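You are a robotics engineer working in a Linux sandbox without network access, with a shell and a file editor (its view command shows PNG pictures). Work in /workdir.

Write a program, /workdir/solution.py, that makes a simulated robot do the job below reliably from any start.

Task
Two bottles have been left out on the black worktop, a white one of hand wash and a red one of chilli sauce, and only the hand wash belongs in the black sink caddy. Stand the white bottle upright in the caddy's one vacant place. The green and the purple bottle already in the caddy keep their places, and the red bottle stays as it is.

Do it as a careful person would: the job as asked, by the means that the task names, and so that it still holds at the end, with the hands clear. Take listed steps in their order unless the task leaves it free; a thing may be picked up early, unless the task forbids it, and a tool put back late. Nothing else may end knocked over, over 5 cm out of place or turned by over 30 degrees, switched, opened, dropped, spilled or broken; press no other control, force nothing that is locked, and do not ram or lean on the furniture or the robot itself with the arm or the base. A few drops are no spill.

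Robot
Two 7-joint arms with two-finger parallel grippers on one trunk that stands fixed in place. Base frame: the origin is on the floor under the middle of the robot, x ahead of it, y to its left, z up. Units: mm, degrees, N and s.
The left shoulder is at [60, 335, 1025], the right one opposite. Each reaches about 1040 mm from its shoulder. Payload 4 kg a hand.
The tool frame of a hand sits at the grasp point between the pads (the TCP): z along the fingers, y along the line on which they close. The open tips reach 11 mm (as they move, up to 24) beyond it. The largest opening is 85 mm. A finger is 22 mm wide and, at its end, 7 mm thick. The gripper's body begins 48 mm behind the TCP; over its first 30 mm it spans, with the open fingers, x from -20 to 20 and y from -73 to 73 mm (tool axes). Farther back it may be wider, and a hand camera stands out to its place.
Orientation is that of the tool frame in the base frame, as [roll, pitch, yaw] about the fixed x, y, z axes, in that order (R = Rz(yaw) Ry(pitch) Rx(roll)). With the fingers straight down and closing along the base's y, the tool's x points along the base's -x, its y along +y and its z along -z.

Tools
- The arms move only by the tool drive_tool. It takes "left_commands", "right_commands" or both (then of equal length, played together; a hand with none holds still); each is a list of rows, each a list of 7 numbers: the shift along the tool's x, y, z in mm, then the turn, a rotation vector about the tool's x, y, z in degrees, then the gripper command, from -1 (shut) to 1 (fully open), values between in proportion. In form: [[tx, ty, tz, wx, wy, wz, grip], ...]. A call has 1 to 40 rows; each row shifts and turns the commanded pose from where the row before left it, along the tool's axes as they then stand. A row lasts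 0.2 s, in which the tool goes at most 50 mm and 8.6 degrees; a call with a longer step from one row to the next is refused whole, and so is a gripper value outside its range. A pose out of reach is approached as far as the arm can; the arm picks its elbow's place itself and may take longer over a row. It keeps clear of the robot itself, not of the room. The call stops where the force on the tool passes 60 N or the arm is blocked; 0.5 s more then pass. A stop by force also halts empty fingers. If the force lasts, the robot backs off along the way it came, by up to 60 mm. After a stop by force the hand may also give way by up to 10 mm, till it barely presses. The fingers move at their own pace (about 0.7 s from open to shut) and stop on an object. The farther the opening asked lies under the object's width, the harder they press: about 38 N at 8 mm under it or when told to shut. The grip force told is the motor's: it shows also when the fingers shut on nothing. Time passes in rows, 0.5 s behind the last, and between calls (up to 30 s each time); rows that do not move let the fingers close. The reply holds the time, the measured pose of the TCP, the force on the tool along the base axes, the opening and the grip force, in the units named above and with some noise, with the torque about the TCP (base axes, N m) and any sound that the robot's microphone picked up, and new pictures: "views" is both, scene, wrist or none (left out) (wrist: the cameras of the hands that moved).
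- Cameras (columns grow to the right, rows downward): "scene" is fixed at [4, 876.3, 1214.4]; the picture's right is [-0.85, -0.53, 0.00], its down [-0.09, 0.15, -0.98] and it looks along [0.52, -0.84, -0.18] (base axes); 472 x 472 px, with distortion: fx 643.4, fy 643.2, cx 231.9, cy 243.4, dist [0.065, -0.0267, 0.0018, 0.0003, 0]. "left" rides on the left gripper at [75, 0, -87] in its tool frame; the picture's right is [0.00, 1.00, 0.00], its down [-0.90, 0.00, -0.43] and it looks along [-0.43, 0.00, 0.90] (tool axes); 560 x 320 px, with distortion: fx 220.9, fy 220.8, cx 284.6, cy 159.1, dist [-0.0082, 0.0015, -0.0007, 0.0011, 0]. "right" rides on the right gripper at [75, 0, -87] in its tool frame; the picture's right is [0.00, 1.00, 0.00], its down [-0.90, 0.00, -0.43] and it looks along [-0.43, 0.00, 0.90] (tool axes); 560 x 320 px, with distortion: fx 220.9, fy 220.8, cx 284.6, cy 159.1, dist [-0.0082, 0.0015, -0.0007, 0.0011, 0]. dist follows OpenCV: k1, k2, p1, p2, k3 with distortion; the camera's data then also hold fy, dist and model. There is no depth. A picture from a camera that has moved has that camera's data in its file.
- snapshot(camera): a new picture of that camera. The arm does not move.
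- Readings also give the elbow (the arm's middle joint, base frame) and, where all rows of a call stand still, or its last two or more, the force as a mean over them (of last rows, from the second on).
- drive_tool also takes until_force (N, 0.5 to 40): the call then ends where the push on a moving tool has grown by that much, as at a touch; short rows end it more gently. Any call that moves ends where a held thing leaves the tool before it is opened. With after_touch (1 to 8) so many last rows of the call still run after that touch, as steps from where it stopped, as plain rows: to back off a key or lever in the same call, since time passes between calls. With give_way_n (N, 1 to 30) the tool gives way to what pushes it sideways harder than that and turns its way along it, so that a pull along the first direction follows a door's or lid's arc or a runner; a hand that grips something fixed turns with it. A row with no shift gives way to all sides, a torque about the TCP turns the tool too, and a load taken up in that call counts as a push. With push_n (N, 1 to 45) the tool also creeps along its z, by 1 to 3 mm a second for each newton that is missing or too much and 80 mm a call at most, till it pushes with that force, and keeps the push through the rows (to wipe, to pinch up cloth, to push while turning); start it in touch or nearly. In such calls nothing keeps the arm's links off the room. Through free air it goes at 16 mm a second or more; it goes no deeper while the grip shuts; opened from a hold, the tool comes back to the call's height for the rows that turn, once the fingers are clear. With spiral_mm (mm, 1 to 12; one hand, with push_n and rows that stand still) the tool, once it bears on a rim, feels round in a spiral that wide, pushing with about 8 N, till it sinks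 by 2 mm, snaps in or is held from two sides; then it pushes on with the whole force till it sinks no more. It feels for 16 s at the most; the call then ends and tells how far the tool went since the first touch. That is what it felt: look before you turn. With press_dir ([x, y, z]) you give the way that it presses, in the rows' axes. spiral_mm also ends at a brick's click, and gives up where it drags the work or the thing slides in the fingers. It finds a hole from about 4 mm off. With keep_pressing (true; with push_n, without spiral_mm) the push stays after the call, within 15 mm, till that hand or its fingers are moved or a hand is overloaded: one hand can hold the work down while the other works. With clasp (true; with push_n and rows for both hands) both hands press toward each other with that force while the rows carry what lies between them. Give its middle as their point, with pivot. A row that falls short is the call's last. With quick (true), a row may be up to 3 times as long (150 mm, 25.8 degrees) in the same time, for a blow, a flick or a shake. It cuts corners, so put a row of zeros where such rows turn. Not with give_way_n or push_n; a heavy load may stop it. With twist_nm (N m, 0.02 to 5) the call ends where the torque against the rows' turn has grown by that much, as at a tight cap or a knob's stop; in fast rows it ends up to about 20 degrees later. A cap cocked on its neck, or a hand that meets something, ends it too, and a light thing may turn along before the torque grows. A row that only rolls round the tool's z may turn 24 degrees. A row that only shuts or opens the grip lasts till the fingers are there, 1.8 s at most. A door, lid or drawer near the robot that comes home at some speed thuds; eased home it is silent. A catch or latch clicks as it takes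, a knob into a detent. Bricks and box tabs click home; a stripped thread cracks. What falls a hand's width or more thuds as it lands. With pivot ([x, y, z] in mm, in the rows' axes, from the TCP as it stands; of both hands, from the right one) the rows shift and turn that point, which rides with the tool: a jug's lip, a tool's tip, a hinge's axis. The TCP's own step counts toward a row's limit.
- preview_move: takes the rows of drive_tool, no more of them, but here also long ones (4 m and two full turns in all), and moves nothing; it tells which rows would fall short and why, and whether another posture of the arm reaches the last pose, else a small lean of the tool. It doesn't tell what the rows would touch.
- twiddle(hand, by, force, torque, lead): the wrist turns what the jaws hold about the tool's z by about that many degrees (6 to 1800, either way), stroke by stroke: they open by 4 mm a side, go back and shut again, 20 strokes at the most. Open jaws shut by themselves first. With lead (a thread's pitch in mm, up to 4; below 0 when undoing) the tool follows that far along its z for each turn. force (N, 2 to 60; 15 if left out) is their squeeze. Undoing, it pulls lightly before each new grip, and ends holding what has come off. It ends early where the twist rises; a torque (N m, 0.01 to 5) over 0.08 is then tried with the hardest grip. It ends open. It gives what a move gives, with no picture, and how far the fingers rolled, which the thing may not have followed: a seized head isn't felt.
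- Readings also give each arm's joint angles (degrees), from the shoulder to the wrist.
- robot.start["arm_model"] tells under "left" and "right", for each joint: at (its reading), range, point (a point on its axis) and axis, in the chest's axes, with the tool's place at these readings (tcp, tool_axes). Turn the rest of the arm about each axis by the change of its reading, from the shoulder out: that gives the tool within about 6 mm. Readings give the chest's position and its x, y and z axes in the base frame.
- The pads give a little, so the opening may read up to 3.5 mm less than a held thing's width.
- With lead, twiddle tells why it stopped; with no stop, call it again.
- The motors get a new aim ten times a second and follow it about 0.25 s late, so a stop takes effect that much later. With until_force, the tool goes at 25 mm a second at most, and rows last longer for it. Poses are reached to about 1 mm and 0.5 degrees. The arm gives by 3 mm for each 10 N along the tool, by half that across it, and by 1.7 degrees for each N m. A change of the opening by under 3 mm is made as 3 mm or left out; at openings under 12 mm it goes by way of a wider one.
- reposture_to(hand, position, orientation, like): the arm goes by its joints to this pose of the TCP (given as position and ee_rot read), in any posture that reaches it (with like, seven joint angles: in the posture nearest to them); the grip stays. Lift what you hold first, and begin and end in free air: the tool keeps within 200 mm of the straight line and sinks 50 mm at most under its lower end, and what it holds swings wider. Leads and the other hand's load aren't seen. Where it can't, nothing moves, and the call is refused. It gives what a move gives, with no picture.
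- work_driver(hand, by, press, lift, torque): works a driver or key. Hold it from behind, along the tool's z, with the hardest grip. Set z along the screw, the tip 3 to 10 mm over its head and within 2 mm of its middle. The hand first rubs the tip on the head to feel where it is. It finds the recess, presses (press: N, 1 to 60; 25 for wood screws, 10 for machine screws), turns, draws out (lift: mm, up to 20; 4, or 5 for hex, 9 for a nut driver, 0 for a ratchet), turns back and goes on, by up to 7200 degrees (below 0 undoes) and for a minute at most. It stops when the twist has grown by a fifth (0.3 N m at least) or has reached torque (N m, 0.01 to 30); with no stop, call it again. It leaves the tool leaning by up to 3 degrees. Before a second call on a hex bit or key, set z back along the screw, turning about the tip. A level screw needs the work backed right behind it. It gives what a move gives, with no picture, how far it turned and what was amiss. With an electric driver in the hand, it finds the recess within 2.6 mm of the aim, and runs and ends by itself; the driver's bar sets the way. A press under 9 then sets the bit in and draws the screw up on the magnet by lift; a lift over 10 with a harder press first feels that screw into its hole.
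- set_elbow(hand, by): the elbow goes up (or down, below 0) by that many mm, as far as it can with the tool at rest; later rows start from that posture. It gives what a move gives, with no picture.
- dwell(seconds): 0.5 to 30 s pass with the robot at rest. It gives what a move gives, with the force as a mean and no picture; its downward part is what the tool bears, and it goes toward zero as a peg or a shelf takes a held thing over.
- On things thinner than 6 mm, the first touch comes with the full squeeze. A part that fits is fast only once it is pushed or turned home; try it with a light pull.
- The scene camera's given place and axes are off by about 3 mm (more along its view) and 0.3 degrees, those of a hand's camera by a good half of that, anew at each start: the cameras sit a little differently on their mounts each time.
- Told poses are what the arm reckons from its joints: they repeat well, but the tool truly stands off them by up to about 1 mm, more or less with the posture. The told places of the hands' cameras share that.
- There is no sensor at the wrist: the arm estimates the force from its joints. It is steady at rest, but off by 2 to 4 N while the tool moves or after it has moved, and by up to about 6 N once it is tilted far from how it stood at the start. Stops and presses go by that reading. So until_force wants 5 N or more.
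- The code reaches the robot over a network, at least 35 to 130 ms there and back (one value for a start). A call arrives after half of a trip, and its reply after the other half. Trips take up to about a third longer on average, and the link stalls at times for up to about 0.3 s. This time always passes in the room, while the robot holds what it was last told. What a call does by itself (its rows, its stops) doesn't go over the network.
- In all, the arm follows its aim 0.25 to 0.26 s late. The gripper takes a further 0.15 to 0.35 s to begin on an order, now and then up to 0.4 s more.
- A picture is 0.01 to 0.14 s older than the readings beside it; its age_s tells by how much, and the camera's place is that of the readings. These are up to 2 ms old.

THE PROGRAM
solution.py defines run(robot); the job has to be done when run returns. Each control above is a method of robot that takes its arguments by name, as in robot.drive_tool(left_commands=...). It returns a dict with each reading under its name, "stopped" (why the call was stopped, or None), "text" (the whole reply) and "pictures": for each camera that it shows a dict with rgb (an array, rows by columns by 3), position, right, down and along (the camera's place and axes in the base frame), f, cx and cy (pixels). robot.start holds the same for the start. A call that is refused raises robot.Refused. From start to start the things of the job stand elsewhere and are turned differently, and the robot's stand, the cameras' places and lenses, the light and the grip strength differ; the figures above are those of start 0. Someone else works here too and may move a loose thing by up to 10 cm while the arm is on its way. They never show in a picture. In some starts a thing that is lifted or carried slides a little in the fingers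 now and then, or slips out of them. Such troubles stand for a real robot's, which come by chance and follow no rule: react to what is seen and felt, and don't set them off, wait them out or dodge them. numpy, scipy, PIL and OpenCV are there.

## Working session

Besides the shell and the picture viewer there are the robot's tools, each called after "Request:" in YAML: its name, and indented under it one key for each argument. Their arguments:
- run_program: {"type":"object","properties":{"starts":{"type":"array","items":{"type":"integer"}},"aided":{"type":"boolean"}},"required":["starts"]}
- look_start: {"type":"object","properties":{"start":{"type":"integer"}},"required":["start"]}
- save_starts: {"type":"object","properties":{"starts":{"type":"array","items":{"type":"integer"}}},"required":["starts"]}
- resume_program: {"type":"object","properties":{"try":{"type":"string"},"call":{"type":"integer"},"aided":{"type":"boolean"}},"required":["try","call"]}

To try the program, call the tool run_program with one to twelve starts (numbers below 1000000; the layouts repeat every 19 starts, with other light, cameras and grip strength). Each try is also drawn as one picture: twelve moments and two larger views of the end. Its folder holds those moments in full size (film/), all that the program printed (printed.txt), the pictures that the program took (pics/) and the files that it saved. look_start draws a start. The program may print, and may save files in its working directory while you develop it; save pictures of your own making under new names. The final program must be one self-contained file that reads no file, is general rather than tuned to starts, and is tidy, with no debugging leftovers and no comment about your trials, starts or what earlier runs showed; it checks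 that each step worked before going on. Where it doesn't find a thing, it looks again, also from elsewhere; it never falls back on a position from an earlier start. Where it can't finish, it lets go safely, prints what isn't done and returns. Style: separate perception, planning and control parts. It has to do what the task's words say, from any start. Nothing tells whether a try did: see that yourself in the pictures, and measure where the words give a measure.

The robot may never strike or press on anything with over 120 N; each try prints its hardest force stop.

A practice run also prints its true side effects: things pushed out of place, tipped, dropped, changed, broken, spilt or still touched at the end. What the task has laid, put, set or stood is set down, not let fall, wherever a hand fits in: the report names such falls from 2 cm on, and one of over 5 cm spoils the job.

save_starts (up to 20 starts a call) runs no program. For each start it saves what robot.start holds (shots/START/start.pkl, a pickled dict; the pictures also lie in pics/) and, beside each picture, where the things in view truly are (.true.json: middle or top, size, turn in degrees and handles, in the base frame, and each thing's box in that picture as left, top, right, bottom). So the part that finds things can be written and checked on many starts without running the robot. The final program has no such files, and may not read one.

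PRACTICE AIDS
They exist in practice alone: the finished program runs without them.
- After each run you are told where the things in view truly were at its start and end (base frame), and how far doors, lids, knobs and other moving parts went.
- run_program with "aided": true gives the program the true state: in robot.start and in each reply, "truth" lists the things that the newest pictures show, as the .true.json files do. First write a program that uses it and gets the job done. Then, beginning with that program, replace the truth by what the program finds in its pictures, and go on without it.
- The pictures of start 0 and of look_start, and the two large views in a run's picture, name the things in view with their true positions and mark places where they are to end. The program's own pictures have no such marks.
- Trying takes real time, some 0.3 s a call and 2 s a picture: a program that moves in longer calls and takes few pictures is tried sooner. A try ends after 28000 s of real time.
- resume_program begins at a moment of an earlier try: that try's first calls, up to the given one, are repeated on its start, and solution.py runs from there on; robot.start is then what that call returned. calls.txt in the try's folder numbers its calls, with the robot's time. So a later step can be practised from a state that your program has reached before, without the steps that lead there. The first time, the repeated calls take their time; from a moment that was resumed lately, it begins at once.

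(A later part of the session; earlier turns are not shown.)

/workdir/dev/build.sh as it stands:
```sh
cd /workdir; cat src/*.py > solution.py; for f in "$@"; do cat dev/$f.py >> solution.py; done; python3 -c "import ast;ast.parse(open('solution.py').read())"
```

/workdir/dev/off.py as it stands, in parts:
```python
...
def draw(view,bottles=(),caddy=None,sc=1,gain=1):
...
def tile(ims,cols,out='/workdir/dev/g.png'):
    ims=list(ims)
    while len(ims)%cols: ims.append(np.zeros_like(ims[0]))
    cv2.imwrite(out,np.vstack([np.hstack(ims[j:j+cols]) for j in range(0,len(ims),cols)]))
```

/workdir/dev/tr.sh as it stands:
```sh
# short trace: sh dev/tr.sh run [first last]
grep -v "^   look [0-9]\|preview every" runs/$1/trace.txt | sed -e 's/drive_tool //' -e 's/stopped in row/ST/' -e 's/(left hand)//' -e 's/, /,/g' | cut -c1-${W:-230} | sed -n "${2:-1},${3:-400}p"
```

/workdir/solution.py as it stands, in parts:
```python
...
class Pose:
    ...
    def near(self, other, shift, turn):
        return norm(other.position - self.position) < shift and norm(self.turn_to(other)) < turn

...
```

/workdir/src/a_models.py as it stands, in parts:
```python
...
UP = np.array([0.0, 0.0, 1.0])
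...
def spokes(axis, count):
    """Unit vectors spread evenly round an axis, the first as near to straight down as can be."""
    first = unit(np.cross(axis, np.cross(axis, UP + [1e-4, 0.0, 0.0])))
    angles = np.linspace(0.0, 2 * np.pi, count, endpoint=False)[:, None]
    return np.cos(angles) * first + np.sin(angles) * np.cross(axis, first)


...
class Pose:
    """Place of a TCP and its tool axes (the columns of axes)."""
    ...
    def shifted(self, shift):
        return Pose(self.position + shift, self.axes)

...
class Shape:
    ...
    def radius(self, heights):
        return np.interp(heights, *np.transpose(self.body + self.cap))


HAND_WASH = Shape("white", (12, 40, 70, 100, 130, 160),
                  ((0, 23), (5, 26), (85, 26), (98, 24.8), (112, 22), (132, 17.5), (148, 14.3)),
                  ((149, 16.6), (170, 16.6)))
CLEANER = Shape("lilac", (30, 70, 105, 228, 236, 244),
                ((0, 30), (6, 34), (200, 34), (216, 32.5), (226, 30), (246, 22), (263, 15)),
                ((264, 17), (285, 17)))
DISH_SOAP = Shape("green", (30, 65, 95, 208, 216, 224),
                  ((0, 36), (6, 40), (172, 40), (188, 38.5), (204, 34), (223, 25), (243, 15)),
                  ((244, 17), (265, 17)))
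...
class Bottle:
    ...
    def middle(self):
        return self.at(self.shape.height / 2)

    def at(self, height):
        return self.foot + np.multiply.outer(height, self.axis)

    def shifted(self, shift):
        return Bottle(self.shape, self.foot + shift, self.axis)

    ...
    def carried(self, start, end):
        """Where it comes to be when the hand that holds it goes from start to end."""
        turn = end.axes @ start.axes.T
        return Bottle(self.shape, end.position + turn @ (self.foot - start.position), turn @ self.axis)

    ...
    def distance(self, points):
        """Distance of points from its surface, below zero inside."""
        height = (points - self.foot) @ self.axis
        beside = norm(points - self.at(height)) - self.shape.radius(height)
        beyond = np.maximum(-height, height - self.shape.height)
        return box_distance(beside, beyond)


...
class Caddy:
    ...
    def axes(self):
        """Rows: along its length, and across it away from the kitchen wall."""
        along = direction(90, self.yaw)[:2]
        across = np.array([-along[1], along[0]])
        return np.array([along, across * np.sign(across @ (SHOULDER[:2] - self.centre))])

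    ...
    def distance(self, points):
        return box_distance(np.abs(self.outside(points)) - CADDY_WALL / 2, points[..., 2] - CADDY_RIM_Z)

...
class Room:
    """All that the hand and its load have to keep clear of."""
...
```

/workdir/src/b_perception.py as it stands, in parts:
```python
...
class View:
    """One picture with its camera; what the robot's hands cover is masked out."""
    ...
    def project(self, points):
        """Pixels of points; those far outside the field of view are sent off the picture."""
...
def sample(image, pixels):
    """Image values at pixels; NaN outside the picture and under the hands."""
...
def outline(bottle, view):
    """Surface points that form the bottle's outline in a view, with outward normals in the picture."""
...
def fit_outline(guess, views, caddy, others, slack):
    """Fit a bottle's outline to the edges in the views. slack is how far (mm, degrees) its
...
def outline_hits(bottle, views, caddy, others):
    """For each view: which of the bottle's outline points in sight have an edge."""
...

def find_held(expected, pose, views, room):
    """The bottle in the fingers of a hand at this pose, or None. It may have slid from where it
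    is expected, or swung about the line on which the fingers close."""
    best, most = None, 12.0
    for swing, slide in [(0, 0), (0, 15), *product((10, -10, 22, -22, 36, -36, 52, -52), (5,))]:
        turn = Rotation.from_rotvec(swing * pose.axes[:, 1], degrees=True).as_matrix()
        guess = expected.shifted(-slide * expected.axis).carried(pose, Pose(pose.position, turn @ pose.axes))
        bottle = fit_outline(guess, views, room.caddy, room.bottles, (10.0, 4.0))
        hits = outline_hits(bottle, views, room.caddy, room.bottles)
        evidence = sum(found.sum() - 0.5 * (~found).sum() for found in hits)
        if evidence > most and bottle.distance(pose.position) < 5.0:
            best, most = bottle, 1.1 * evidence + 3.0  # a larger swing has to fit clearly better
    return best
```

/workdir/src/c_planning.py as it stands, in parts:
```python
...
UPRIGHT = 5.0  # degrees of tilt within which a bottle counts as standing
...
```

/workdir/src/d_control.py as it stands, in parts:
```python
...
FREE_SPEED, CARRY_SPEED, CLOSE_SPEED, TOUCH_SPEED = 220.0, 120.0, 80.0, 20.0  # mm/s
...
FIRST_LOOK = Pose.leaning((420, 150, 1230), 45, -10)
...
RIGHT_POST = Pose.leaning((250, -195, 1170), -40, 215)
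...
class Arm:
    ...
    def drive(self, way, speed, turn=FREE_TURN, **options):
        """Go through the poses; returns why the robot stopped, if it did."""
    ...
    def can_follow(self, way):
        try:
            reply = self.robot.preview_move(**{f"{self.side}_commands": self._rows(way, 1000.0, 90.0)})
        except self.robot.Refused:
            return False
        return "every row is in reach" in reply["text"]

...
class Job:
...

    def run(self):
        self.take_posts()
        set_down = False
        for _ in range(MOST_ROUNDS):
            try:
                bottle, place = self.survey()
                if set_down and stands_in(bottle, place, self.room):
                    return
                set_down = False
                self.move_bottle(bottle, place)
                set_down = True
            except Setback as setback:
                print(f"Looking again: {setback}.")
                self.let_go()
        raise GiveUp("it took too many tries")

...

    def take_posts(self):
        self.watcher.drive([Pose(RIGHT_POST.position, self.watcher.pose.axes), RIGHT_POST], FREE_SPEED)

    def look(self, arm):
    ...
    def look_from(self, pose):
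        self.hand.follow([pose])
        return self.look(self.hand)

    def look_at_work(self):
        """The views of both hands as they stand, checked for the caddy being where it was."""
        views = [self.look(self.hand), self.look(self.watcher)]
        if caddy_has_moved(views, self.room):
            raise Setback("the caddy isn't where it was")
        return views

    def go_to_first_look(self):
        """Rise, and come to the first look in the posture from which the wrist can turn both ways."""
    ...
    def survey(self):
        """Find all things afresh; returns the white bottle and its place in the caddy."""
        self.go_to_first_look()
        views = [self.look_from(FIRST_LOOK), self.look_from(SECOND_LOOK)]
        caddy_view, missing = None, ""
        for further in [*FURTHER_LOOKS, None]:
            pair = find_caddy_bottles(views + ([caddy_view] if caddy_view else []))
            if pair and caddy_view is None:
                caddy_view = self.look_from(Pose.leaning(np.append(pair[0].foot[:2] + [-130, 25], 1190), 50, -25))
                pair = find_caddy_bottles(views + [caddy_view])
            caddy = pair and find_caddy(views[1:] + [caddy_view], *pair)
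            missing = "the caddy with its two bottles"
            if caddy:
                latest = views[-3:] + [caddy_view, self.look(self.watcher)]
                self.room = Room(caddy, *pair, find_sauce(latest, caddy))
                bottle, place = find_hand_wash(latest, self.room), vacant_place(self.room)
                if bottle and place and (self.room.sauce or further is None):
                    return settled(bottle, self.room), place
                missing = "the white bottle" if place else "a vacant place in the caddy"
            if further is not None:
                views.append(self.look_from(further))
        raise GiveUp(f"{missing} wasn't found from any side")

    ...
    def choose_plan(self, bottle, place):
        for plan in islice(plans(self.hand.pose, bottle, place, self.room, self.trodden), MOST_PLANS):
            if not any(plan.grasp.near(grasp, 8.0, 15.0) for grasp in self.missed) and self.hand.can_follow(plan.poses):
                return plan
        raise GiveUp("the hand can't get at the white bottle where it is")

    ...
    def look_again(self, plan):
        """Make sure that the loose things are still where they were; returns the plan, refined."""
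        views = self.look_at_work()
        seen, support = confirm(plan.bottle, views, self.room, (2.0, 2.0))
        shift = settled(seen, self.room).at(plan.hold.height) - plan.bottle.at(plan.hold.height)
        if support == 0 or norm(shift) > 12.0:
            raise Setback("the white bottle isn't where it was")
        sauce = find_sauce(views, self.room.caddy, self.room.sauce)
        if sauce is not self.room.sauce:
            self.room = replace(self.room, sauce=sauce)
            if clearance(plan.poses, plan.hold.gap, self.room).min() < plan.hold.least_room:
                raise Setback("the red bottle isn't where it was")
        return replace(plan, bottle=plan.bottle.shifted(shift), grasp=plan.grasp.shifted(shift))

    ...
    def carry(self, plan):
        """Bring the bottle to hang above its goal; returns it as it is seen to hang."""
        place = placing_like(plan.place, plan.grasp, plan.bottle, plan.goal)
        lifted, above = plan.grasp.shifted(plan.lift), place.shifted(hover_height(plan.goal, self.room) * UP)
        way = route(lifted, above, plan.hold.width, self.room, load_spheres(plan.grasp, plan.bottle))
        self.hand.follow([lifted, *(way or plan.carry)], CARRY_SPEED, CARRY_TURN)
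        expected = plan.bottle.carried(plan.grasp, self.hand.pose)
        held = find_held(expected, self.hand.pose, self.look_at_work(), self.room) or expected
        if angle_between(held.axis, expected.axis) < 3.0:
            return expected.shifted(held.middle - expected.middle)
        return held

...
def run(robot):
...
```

```bash
cd /workdir && for s in 68 52; do echo == $s; W=400 sh dev/tr.sh 019_start$s | sed -e 's/ q \[.*\] el \[[^]]*\]//' | cut -c1-250 | tail -n $([ $s = 68 ] && echo 42 || echo 45); done
```

```text
== 68
3.5 right [249.9,-194.4,1170.2] [179.7,40.1,-145.1] gap 85.2 Fz -1.9 ([528.0,71.0,905.0],0) 
4.7 left [443.7,120.8,1219.7] [-180.0,0.0,-180.0] gap 85.2 Fz -1.3 ([528.0,71.0,905.0],0) 
5.4 left [443.5,120.8,1219.7] [-180.0,0.0,-180.0] gap 85.2 Fz -1.1 ([528.0,71.0,905.0],0) 
15.2 reposture_to left [420.3,150.1,1229.9] [179.8,-45.0,-9.9] gap 85.2 Fz -0.4 ([528.0,71.0,905.0],0) 
15.9 left [420.3,150.0,1229.9] [179.8,-45.0,-9.9] gap 85.2 Fz -0.3 ([528.0,71.0,905.0],0) 
17.5 left [559.8,40.3,1230.1] [-179.2,-54.9,-25.7] gap 85.2 Fz -1.0 ([528.0,71.0,905.0],0) 
   find_caddy_bottles [0.2s] -> (B(mid [774.4,-211.2,966.5] tilt 0.0 az -162),B(mid [859.4,-211.4,956.5] tilt 0.0 az -165))
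19.5 left [644.5,-186.7,1190.1] [-180.0,-49.9,-24.8] gap 85.2 Fz -0.7 ([528.0,71.0,905.0],0) 
   find_caddy_bottles [0.2s] -> (B(mid [777.1,-214.7,966.4] tilt 0.0 az -166),B(mid [861.3,-214.3,956.4] tilt 0.0 az -142))
   find_caddy [0.3s] -> C([780.2,-223.1] 0.7)
   find_sauce [0.1s] -> B(mid [484.0,169.0,913.0] tilt 0.0 az 0)
   find_hand_wash [0.6s] -> B(mid [526.5,72.3,905.5] tilt 0.4 az -50)
   vacant_place [0.0s] -> B(mid [701.2,-220.1,909.0] tilt 0.0 az 0)
   choose_plan [0.1s] -> Plan(h 151.0/12.5 b B(mid [526.8,72.0,905.0] tilt 0.0 az 0) goal B(mid [701.2,-220.1,909.0] tilt 0.0 az 0) grasp P([527.0,72.0,971.0] z [0.82,-0.0,-0.57] x [0.57,-0.0,0.82]) place P([701.0,-220.0,975.0] z [0.81,-0.14,-0.57] x
23.2 left [461.1,72.2,1017.3] [179.4,-55.0,0.2] gap 58.3 Fz 0.1 ([528.0,71.0,905.0],0) 
   find_sauce [0.0s] -> B(mid [493.0,179.0,913.0] tilt 0.0 az 0)
   look_again B(mid [525.6,71.0,905.0] tilt 0.0 az 0)
25.2 left [526.1,71.4,969.8] [179.9,-54.8,0.6] gap 58.3 Fz 0.0 ([528.0,71.0,905.0],0) 
   find_sauce [0.0s] -> B(mid [493.0,179.0,913.0] tilt 0.0 az 0)
   look_again B(mid [526.9,70.8,905.0] tilt 0.0 az 0)
27.3 left [525.7,71.0,969.7] [-179.6,-55.1,0.1] gap 32.9 Fz 0.9 ([528.0,71.0,905.0],0) 
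31.8 left [699.8,-219.5,1135.6] [-179.8,-55.3,-10.5] gap 32.9 Fz -3.6 ([702.0,-220.0,1071.0],0) 
   find_held [0.5s] -> B(mid [689.4,-218.1,1067.8] tilt 10.2 az -8)
33.5 left [699.1,-220.0,1135.3] [-178.5,-65.0,-11.6] gap 32.9 Fz -3.0 ([709.0,-221.0,1072.0],7) 
35.2 left [700.4,-220.0,1008.7] [-178.6,-65.5,-11.5] gap 32.9 Fz -2.4 ([710.0,-221.0,945.0],7) 
38.2 left [700.7,-219.8,974.0] [-179.6,-65.9,-10.6] gap 32.9 Fz -1.6 ([710.0,-221.0,911.0],6) ST 11 : the force on the tool changed by as muc
39.4 left [699.4,-219.7,974.4] [-179.6,-65.9,-10.7] gap 58.0 Fz -0.1 ([719.0,-223.0,909.0],0) 
41.2 left [627.7,-206.9,1006.9] [-179.5,-65.9,-10.8] gap 58.0 Fz -0.2 ([719.0,-223.0,909.0],0) 
45.0 left [420.6,148.7,1232.0] [-179.7,-44.9,-10.0] gap 58.0 Fz -1.7 ([719.0,-223.0,909.0],0) 
47.1 left [420.6,148.7,1232.0] [-179.6,-44.9,-10.0] gap 85.2 Fz -1.2 ([719.0,-223.0,909.0],0) 
50.0 reposture_to left [419.8,150.1,1229.9] [180.0,-44.8,-10.1] gap 85.2 Fz 0.4 ([719.0,-223.0,909.0],0) 
50.7 left [419.8,150.2,1230.2] [180.0,-44.9,-10.1] gap 85.2 Fz 0.3 ([719.0,-223.0,909.0],0) 
52.3 left [561.0,40.4,1231.3] [-179.9,-55.3,-24.6] gap 85.2 Fz -0.6 ([719.0,-223.0,909.0],0) 
   find_caddy_bottles [0.2s] -> (B(mid [773.8,-210.4,966.5] tilt 0.0 az 33),B(mid [858.9,-210.7,956.5] tilt 0.0 az 69))
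55.1 left [642.9,-185.2,1190.5] [179.7,-50.0,-25.0] gap 85.2 Fz -1.5 ([719.0,-223.0,909.0],0) 
   find_caddy_bottles [0.2s] -> (B(mid [776.6,-214.1,966.3] tilt 0.0 az 176),B(mid [861.7,-213.8,956.4] tilt 0.0 az -135))
   find_caddy [0.3s] -> C([780.2,-223.1] 0.7)
   find_sauce [0.1s] -> B(mid [484.0,169.0,913.0] tilt 0.0 az 0)
   find_hand_wash [0.5s] -> B(mid [717.8,-221.7,908.0] tilt 0.3 az 137)
   vacant_place [0.0s] -> B(mid [701.1,-219.7,909.0] tilt 0.0 az 0)
57.7 left [642.5,-185.5,1219.2] [179.7,-50.0,-25.1] gap 85.2 Fz 0.4 ([719.0,-223.0,909.0],0) 
== 52
25.7 left [529.9,114.7,1017.3] [-179.7,-54.8,-30.4] gap 58.5 Fz 1.7 ([587.0,81.0,905.0],0) 
26.5 left [530.9,114.7,1016.1] [179.8,-55.1,-30.0] gap 58.5 Fz 1.1 ([587.0,81.0,905.0],0) 
30.9 left [420.0,149.8,1230.9] [179.6,-45.0,-9.5] gap 58.5 Fz 1.6 ([587.0,81.0,905.0],0) 
32.0 left [420.2,150.0,1230.8] [-179.9,-44.8,-9.8] gap 85.1 Fz 1.2 ([587.0,81.0,905.0],0) 
35.4 reposture_to left [419.9,150.3,1229.7] [-180.0,-44.7,-9.7] gap 85.1 Fz 2.3 ([587.0,81.0,905.0],0) 
36.2 left [419.8,150.0,1230.0] [-179.6,-45.1,-10.5] gap 85.1 Fz 1.2 ([587.0,81.0,905.0],0) 
37.8 left [560.2,39.7,1231.5] [179.8,-55.0,-24.7] gap 85.1 Fz 2.1 ([587.0,81.0,905.0],0) 
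   find_caddy_bottles [0.2s] -> (B(mid [726.6,-160.1,966.5] tilt 0.0 az -102),B(mid [808.1,-157.4,956.5] tilt 0.0 az 27))
39.6 left [596.1,-135.4,1190.8] [180.0,-50.2,-24.9] gap 85.1 Fz 1.8 ([587.0,81.0,905.0],0) 
   find_caddy_bottles [0.2s] -> (B(mid [727.6,-163.0,966.3] tilt 0.0 az -140),B(mid [813.9,-162.0,956.4] tilt 0.0 az -154))
   find_caddy [0.3s] -> C([731.9,-172.0] 0.7)
   find_sauce [0.1s] -> B(mid [444.0,222.0,913.0] tilt 0.0 az 0)
   find_hand_wash [0.5s] -> B(mid [586.8,82.5,904.0] tilt 0.7 az -9)
   vacant_place [0.0s] -> B(mid [651.8,-168.4,909.0] tilt 0.0 az 0)
   choose_plan [0.2s] -> Plan(h 151.0/12.5 b B(mid [587.5,82.4,905.0] tilt 0.0 az 0) goal B(mid [651.8,-168.4,909.0] tilt 0.0 az 0) grasp P([588.0,82.0,971.0] z [0.89,-0.16,-0.42] x [0.42,-0.07,0.91]) place P([652.0,-168.0,975.0] z [0.91,-0.0,-0.42] 
44.3 left [517.2,94.6,1003.5] [179.6,-65.1,-10.1] gap 58.5 Fz 0.8 ([587.0,81.0,905.0],0) 
   find_sauce [0.0s] -> B(mid [444.0,222.0,913.0] tilt 0.0 az 0)
   look_again B(mid [587.1,81.5,905.0] tilt 0.0 az 0)
46.5 left [587.4,81.6,971.8] [179.7,-65.1,-9.5] gap 58.5 Fz 2.4 ([587.0,81.0,905.0],0) 
   find_sauce [0.0s] -> B(mid [444.0,222.0,913.0] tilt 0.0 az 0)
   look_again B(mid [588.2,81.2,905.0] tilt 0.0 az 0)
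48.6 left [587.4,81.8,972.1] [-179.7,-64.9,-10.1] gap 32.7 Fz 2.9 ([587.0,81.0,905.0],0) 
52.4 left [650.0,-168.2,1136.9] [179.5,-65.1,0.5] gap 32.7 Fz -2.2 ([651.0,-170.0,1071.0],1) 
   find_held [0.5s] -> B(mid [640.7,-171.2,1070.0] tilt 10.1 az 16)
54.1 left [649.5,-168.1,1136.6] [-169.8,-73.9,-9.7] gap 32.7 Fz -0.7 ([659.0,-166.0,1072.0],8) 
55.9 left [651.4,-168.6,1008.6] [-168.6,-74.7,-10.9] gap 32.7 Fz -0.3 ([659.0,-167.0,944.0],7) 
59.0 left [651.4,-168.8,975.9] [-169.7,-75.4,-9.9] gap 32.7 Fz 2.0 ([659.0,-167.0,911.0],7) ST 12 : the force on the tool changed by as muc
60.4 left [651.4,-168.8,976.1] [-170.7,-75.0,-8.9] gap 58.1 Fz 1.1 ([668.0,-164.0,909.0],0) 
61.9 left [574.1,-170.3,996.7] [-170.7,-75.0,-8.9] gap 58.1 Fz 0.7 ([668.0,-164.0,909.0],0) 
   preview left hand would fall short: row 2 (row 2: the arm would meet the other arm; short by 383.0 mm and 31.0 degrees; another posture of the arm reaches the
67.4 left [573.5,-171.5,1197.9] [-169.9,-74.9,-9.3] gap 58.1 Fz 2.2 ([668.0,-164.0,909.0],0) 
69.0 left [573.6,-171.5,1197.7] [-169.9,-75.0,-9.4] gap 85.1 Fz 2.0 ([668.0,-164.0,909.0],0) 
75.6 reposture_to left [420.1,150.4,1229.9] [-179.8,-44.9,-10.5] gap 85.1 Fz 0.6 ([668.0,-164.0,909.0],0) 
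76.4 left [420.1,150.3,1229.9] [179.6,-45.1,-9.5] gap 84.7 Fz 1.0 ([668.0,-164.0,909.0],0) 
78.0 left [560.5,39.6,1229.2] [-179.5,-54.8,-25.2] gap 85.1 Fz 1.1 ([668.0,-164.0,909.0],0) 
   find_caddy_bottles [0.2s] -> None
79.5 left [498.8,-49.3,1231.3] [-179.9,-40.4,-25.2] gap 85.1 Fz 0.8 ([668.0,-164.0,909.0],0) 
   find_caddy_bottles [0.2s] -> (B(mid [726.9,-160.9,966.4] tilt 0.0 az 72),B(mid [811.8,-160.3,956.5] tilt 0.0 az 79))
81.9 left [596.6,-135.6,1190.5] [179.6,-49.7,-24.7] gap 85.1 Fz 2.3 ([668.0,-164.0,909.0],0) 
   find_caddy_bottles [0.2s] -> (B(mid [727.4,-162.5,966.3] tilt 0.0 az -126),B(mid [813.8,-161.7,956.4] tilt 0.0 az -148))
   find_caddy [0.3s] -> C([731.2,-171.4] 1.0)
   find_sauce [0.1s] -> B(mid [444.0,222.0,913.0] tilt 0.0 az 0)
   find_hand_wash [0.6s] -> B(mid [668.5,-161.8,908.1] tilt 0.1 az -52)
   vacant_place [0.0s] -> B(mid [652.1,-168.5,909.0] tilt 0.0 az 0)
84.0 left [597.2,-136.0,1218.0] [179.7,-49.5,-24.7] gap 84.7 Fz 0.5 ([668.0,-164.0,909.0],0) 
```

```bash
cd /workdir && cat > dev/t10.py <<'EOF'
exec(open('dev/off.py').read())
B=lambda s,x,y,z:Bottle(s,np.array([x,y,z],float),UP)
ims=[]
for f in sys.argv[1:]:
    L=pickle.load(open(f'runs/{f}/log.pkl','rb'))
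    i=[k for k,e in enumerate(L) if e['by'] in('carry','look_at_work') and e['side']=='left'][-1]
    V=[View(e['pic'],e['hands']) for e in L[i:i+2]]
    pose=Pose(*L[i]['pose']); T={t['name']:t for e in L[:i+3] for t in e['truth'] if 'centre' in t}
    c=np.array(T['kitchen cleaner bottle']['centre'][:2])+[3,-10]
    room=Room(Caddy(c,0),B(CLEANER,c[0]-3,c[1]+10,824),B(DISH_SOAP,c[0]+83,c[1]+10,824),None)
    w=[t for t in L[i]['truth'] if t['name']=='hand wash bottle'][0]
    expected=Bottle(HAND_WASH,pose.position-151*UP,UP); bs=[]
    for swing, slide in [(0, 0), (0, 15), *product((10, -10, 22, -22), (5,))]:
        turn = Rotation.from_rotvec(swing * pose.axes[:, 1], degrees=True).as_matrix()
        guess = expected.shifted(-slide * expected.axis).carried(pose, Pose(pose.position, turn @ pose.axes))
        b = fit_outline(guess, V, room.caddy, room.bottles, (10.0, 4.0)); bs.append(b)
        hits = outline_hits(b, V, room.caddy, room.bottles)
        print(f,swing,slide,(b.middle-w['centre']).round(1),round(b.tilt,1),[f'{x.sum()}/{len(x)}' for x in hits],sum(x.sum() - 0.5 * (~x).sum() for x in hits))
    for v in V:
        im=draw(v,[Bottle(HAND_WASH,np.array(w['centre'])-85*UP,UP)],sc=2)
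        P,N=outline(bs[2] if bs[2].middle[0]<bs[3].middle[0] else bs[3],v)
        for u in v.project(P): cv2.circle(im,tuple(int(x) for x in np.round((u+.5)*2-.5)),1,(0,255,0),-1)
        u=v.project(np.array(w['centre'],float)); x0=int(np.clip(2*u[0]-300,0,520)); ims.append(im[:,x0:x0+600])
tile(ims,2)
EOF
python3 dev/t10.py 019_start68 019_start52
```

```text
019_start68 0 0 [-0.8  0.1 -0.1] 0.7 ['35/37', '19/46'] 39.5
019_start68 0 15 [-0.5  0.2 -1.3] 0.4 ['34/37', '14/46'] 30.5
019_start68 10 5 [-0.5  0.1 -0.8] 0.6 ['34/36', '15/46'] 32.5
019_start68 -10 5 [-12.7   1.9  -3.3] 10.3 ['17/17', '34/47'] 44.5
019_start68 22 5 [23.7 -4.1 11.2] 25.7 ['29/34', '10/32'] 25.5
019_start68 -22 5 [-24.8   1.   -0.8] 20.9 ['16/16', '33/49'] 41.0
019_start52 0 0 [-0.6  1.2 -0.6] 1.0 ['14/17', '13/31'] 16.5
019_start52 0 15 [ 4.2  1.2 -8.2] 1.6 ['18/24', '19/32'] 27.5
019_start52 10 5 [19.8  2.6 -4.4] 11.7 ['28/39', '5/29'] 15.5
019_start52 -10 5 [-10.6  -1.2  -0.8] 10.3 ['17/18', '22/35'] 32.0
019_start52 22 5 [33.1  0.2  2.2] 23.0 ['25/37', '3/11'] 18.0
019_start52 -22 5 [-24.    5.1   3.2] 22.1 ['17/18', '14/33'] 21.0
```

View /workdir/dev/g.png

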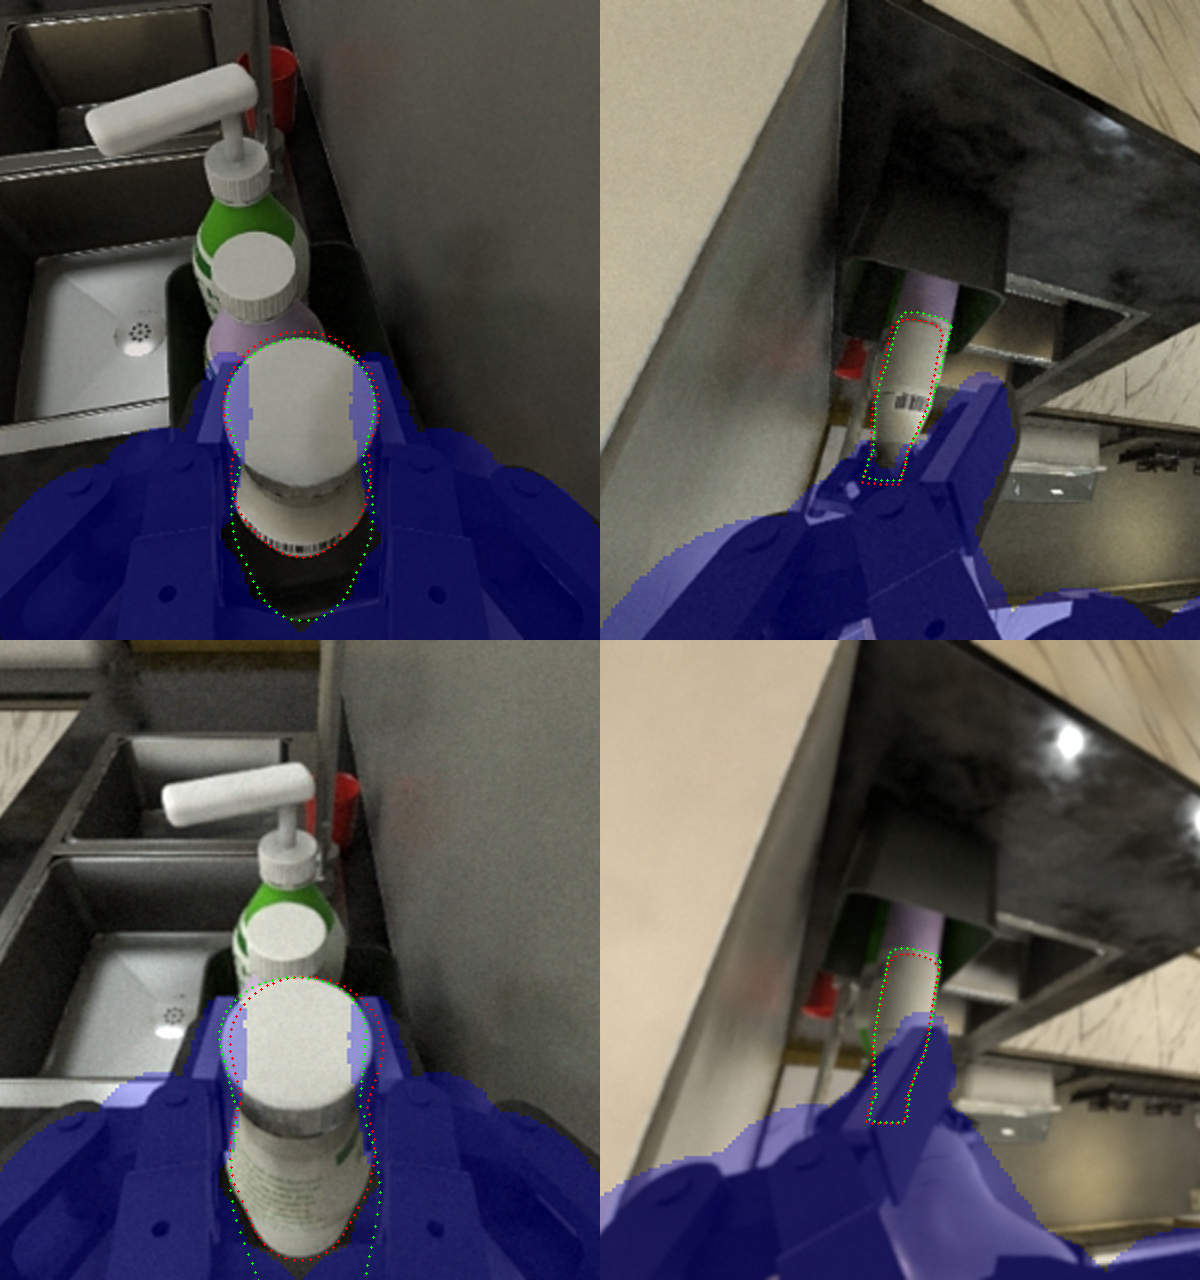

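```bash
cd /workdir && cat > dev/t11.py <<'EOF'
import glob,re,numpy as np
pat=re.compile(r'^([\d.]+) \w+ left \[([^]]*)\] \[([^]]*)\] gap ([\d.]+).*\(\[([^]]*)\], (\d+)\)')
for f in sorted(glob.glob('runs/*/trace.txt')):
    seq=[];out=[]
    for l in open(f):
        m=pat.match(l)
        if not m: continue
        p=np.array(eval(m[2]));g=float(m[4]);w=np.array(eval(m[5]));t=int(m[6])
        if 22<g<37: seq.append((w-p,t))
        elif seq: out.append(seq); seq=[]
    for s in out:
        if len(s)>1 and s[0][1]<3:
            d=np.array([x[0]-s[0][0] for x in s[1:]]); 
            if np.abs(d).max()>4 or max(x[1] for x in s)>2: print(f[5:-10],[(x.round().astype(int).tolist(),t[1]) for x,t in zip(d,s[1:])])
EOF
python3 dev/t11.py
```

```text
008_start18 [([0, -1, -7], 0), ([0, -1, -12], 1), ([0, -1, -12], 0), ([0, -1, -12], 0)]
010_start22 [([0, -1, -4], 0), ([0, 0, -5], 0), ([0, 0, -5], 0), ([0, 0, -5], 0)]
010_start24 [([-2, -1, -8], 0), ([-2, -2, -8], 0), ([-2, -2, -8], 0)]
010_start27 [([0, 1, -7], 0), ([-1, 2, -6], 0), ([-1, 1, -7], 0)]
012_start6 [([0, 1, -8], 0), ([0, 1, -8], 0), ([0, 1, -8], 0)]
013_start7 [([-1, -6, 0], 0), ([0, -5, 1], 1), ([0, -5, 0], 1), ([0, -5, 0], 0)]
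017_start30 [([1, -3, -6], 0), ([-1, -2, -6], 1), ([0, -3, -6], 0), ([0, -3, -6], 0)]
018_start43 [([-1, -1, -5], 0), ([-1, -1, -6], 0), ([-1, -1, -5], 0), ([-1, -1, -5], 0)]
018_start47 [([0, 1, -4], 1), ([0, 1, -4], 1), ([0, 1, -4], 1), ([0, 1, -4], 0), ([0, 1, -4], 0)]
019_start51 [([0, -1, -6], 1), ([0, -2, -5], 1), ([1, -2, -6], 0), ([0, -2, -6], 0)]
019_start52 [([1, -1, 1], 1), ([10, 3, 3], 8), ([8, 2, 2], 7), ([8, 3, 2], 7)]
019_start68 [([0, 0, 0], 0), ([8, -1, 1], 7), ([7, -1, 1], 7), ([7, -1, 2], 6)]
```

```bash
cd /workdir && python3 - <<'EOF'
p='src/b_perception.py'
s=open(p).read()
i=s.index('def find_held(')
s=s[:i]+'''def dark_share(bottle, views):
    """How much of the inside of the white bottle's outline is dark, summed over the views."""
    heights = np.linspace(4.0, bottle.shape.height - 4.0, 24)
    rings = 0.7 * bottle.shape.radius(heights)[:, None, None] * spokes(bottle.axis, 8)
    levels = [sample(view.brightness, view.project(bottle.at(heights)[:, None] + rings)) for view in views]
    return sum((level < 0.15).sum() / max(np.isfinite(level).sum(), 40) for level in levels)


def find_held(expected, pose, views, room, taken_upright):
    """The bottle in the fingers of a hand at this pose, or None. It may have slid from where it is
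    expected and, unless it was taken upright, have swung about the line on which the fingers close."""
    swings = () if taken_upright else (10, -10, 22, -22, 36, -36, 52, -52)
    best, most = None, 12.0
    for swing, slide in [(0, 0), (0, 15), *product(swings, (5,))]:
        turn = Rotation.from_rotvec(swing * pose.axes[:, 1], degrees=True).as_matrix()
        guess = expected.shifted(-slide * expected.axis).carried(pose, Pose(pose.position, turn @ pose.axes))
        bottle = fit_outline(guess, views, room.caddy, room.bottles, (10.0, 0.1 if taken_upright else 4.0))
        hits = outline_hits(bottle, views, room.caddy, room.bottles)
        evidence = sum(found.sum() - 0.5 * (~found).sum() for found in hits) - 80.0 * dark_share(bottle, views)
        if evidence > most and bottle.distance(pose.position) < 5.0:
            best, most = bottle, 1.1 * evidence + 3.0  # a larger change has to fit clearly better
    return best


'''
open(p,'w').write(s)
p='src/d_control.py'
s=open(p).read()
s=s.replace('''        held = find_held(expected, self.hand.pose, self.look_at_work(), self.room) or expected
''','''        views = self.look_at_work()
        held = find_held(expected, self.hand.pose, views, self.room, plan.bottle.tilt < UPRIGHT) or expected
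''')
open(p,'w').write(s)
EOF
cat > dev/t5.py <<'EOF'
# find_held on all logged carries
exec(open('dev/off.py').read())
from multiprocessing import Pool
B=lambda s,x,y,z:Bottle(s,np.array([x,y,z],float),UP)
def one(f):
    L=pickle.load(open(f,'rb')); out=[]
    for i in [k for k,e in enumerate(L) if e.get('by') in('carry','look_at_work') and e['side']=='left']:
        pose=Pose(*L[i]['pose']); T={t['name']:t for e in L[:i+3] for t in (e['truth'] or []) if 'centre' in t}
        w=[t for t in L[i]['truth'] if t['name']=='hand wash bottle']
        if not w or w[0]['centre'][2]<930 or w[0]['tilt']>45: continue
        w=w[0]; V=[View(e['pic'],e['hands']) for e in L[i:i+2]]
        c=np.array(T['kitchen cleaner bottle']['centre'][:2])+[3,-10]
        room=Room(Caddy(c,0),B(CLEANER,c[0]-3,c[1]+10,824),B(DISH_SOAP,c[0]+83,c[1]+10,824),None)
        exp=Bottle(HAND_WASH,pose.position-(151 if pose.position[2]-w['centre'][2]>40 else 72)*UP,UP); row=[f[5:-8],w['tilt'],round(exp.middle[2]-w['centre'][2])]
        for up in (True,False):
            h=find_held(exp,pose,V,room,up)
            row.append(None if h is None else ((h.middle-w['centre']).round(1).tolist(),round(h.tilt,1),round(dark_share(h,V),2)))
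        out.append(row)
    return out
with Pool() as P: R=sum(P.map(one,sorted(sum((glob.glob(f'runs/{p}*/log.pkl') for p in sys.argv[1:]),[]))),[])
print(len(R))
for r in R:
    if any(x is None or np.abs(x[0]).max()>4 or abs(x[1]-r[1])>3 for x in r[3:]) or r[1]>3: print(*r)
EOF
python3 dev/t5.py 008 010 012 013 017 018 019
```

```text
46
010_start22 0 5 ([-2.8, -0.2, 3.9], np.float64(0.0), np.float64(0.0)) ([-2.9, -0.2, 5.1], np.float64(0.4), np.float64(0.0))
012_start5 0 0 ([4.8, 2.9, -7.5], np.float64(0.0), np.float64(0.0)) ([4.2, 3.0, -4.1], np.float64(0.9), np.float64(0.0))
013_start7 22 -4 None ([-0.8, -0.5, -0.8], np.float64(22.3), np.float64(0.0))
017_start30 0 6 ([-2.8, -1.0, 4.1], np.float64(0.0), np.float64(0.01)) ([-2.7, -0.8, 4.1], np.float64(0.3), np.float64(0.01))
017_start34 0 0 ([-3.9, -0.4, -1.5], np.float64(0.0), np.float64(0.0)) ([-4.1, -0.3, -0.6], np.float64(0.2), np.float64(0.0))
017_start35 0 -1 ([-0.3, -0.8, -4.8], np.float64(0.0), np.float64(0.0)) ([-0.4, -0.5, -4.0], np.float64(0.5), np.float64(0.0))
017_start36 0 -1 ([-2.0, 1.4, 4.2], np.float64(0.0), np.float64(0.02)) ([-2.4, 1.0, 2.2], np.float64(0.7), np.float64(0.01))
018_start42 0 1 ([1.9, 1.4, -2.7], np.float64(0.0), np.float64(0.0)) ([2.7, 1.7, -5.5], np.float64(0.7), np.float64(0.0))
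018_start44 0 -1 ([0.6, -1.2, -2.3], np.float64(0.0), np.float64(0.03)) ([0.1, -0.8, -5.0], np.float64(1.0), np.float64(0.04))
018_start47 1 5 ([-1.8, -1.0, 1.4], np.float64(0.0), np.float64(0.0)) ([-2.0, -1.0, 5.0], np.float64(1.2), np.float64(0.0))
019_start52 1 0 ([1.5, 1.9, -2.1], np.float64(0.0), np.float64(0.0)) ([4.2, 1.2, -8.2], np.float64(1.6), np.float64(0.0))
019_start55 0 0 ([0.1, 0.8, 0.7], np.float64(0.0), np.float64(0.01)) ([-0.6, 1.0, -4.1], np.float64(1.4), np.float64(0.02))
```

```bash
cd /workdir && python3 - <<'EOF'
p='src/d_control.py'
s=open(p).read()
s=s.replace('''        self.take_posts()
        set_down = False
''','''        set_down = False
''')
s=s.replace('''    def take_posts(self):
        self.watcher.drive([Pose(RIGHT_POST.position, self.watcher.pose.axes), RIGHT_POST], FREE_SPEED)
''','''    def post_watcher(self):
        """Bring the right hand to where it watches from, unless it is there."""
        if not self.watcher.pose.near(RIGHT_POST, 10.0, 5.0):
            self.watcher.drive([Pose(RIGHT_POST.position, self.watcher.pose.axes), RIGHT_POST], FREE_SPEED)
''')
s=s.replace('''        self.go_to_first_look()
        views = [self.look_from(FIRST_LOOK)''','''        self.post_watcher()
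        self.go_to_first_look()
        views = [self.look_from(FIRST_LOOK)''')
s=s.replace('''            if not any(plan.grasp.near(grasp, 8.0, 15.0) for grasp in self.missed) and self.hand.can_follow(plan.poses):
''','''            tried = any(plan.grasp.near(grasp, 8.0, 15.0) for grasp in self.missed)
            if not tried and self.hand.can_follow(plan.poses):
''')
s=s.replace('''    def run(self):
        set_down = False
''','''    def run(self):
        """Look and move the bottle, round by round, until it is seen to stand where the hand set it down."""
        set_down = False
''')
open(p,'w').write(s)
EOF
sh dev/build.sh; awk 'length>120{print FILENAME":"FNR": "length}' solution.py; python3 -m pyflakes solution.py 2>&1 | head; python3 - <<'EOF'
import re,ast
s=open('/workdir/solution.py').read(); t=ast.parse(s)
names=[n.name for n in ast.walk(t) if isinstance(n,(ast.FunctionDef,ast.ClassDef))]+[x.id for n in t.body if isinstance(n,ast.Assign) for tg in n.targets for x in ast.walk(tg) if isinstance(x,ast.Name)]+[a.asname or a.name for n in t.body if isinstance(n,(ast.Import,ast.ImportFrom)) for a in n.names]
print('unused:',[n for n in names if len(re.findall(r'\b'+n+r'\b',s))<2])
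print([w for w in ('truth','open(','pickle','TODO','debug','start 0') if w in s], len(s.splitlines()))
EOF
grep -n -B3 -A2 "^# =====" solution.py | grep -A5 -B5 "Planning:" ; python3 --version; cp solution.py dev/final_v1.py
```

```text
python3.13: No module named pyflakes
unused: []
[] 1242
--
637-    return best
638-
639-
640:# ======================================================================
641-# Planning: where the bottle goes, how it is held and which way the hand takes
642:# ======================================================================
643-
644-GOOD_ROOM = 30.0  # more room than this round the hand earns a pose nothing
--
911-    return np.clip(HAND_WASH.height + 15.0 - held_at, 10.0, HOVER - 5.0)
Python 3.13.15
```

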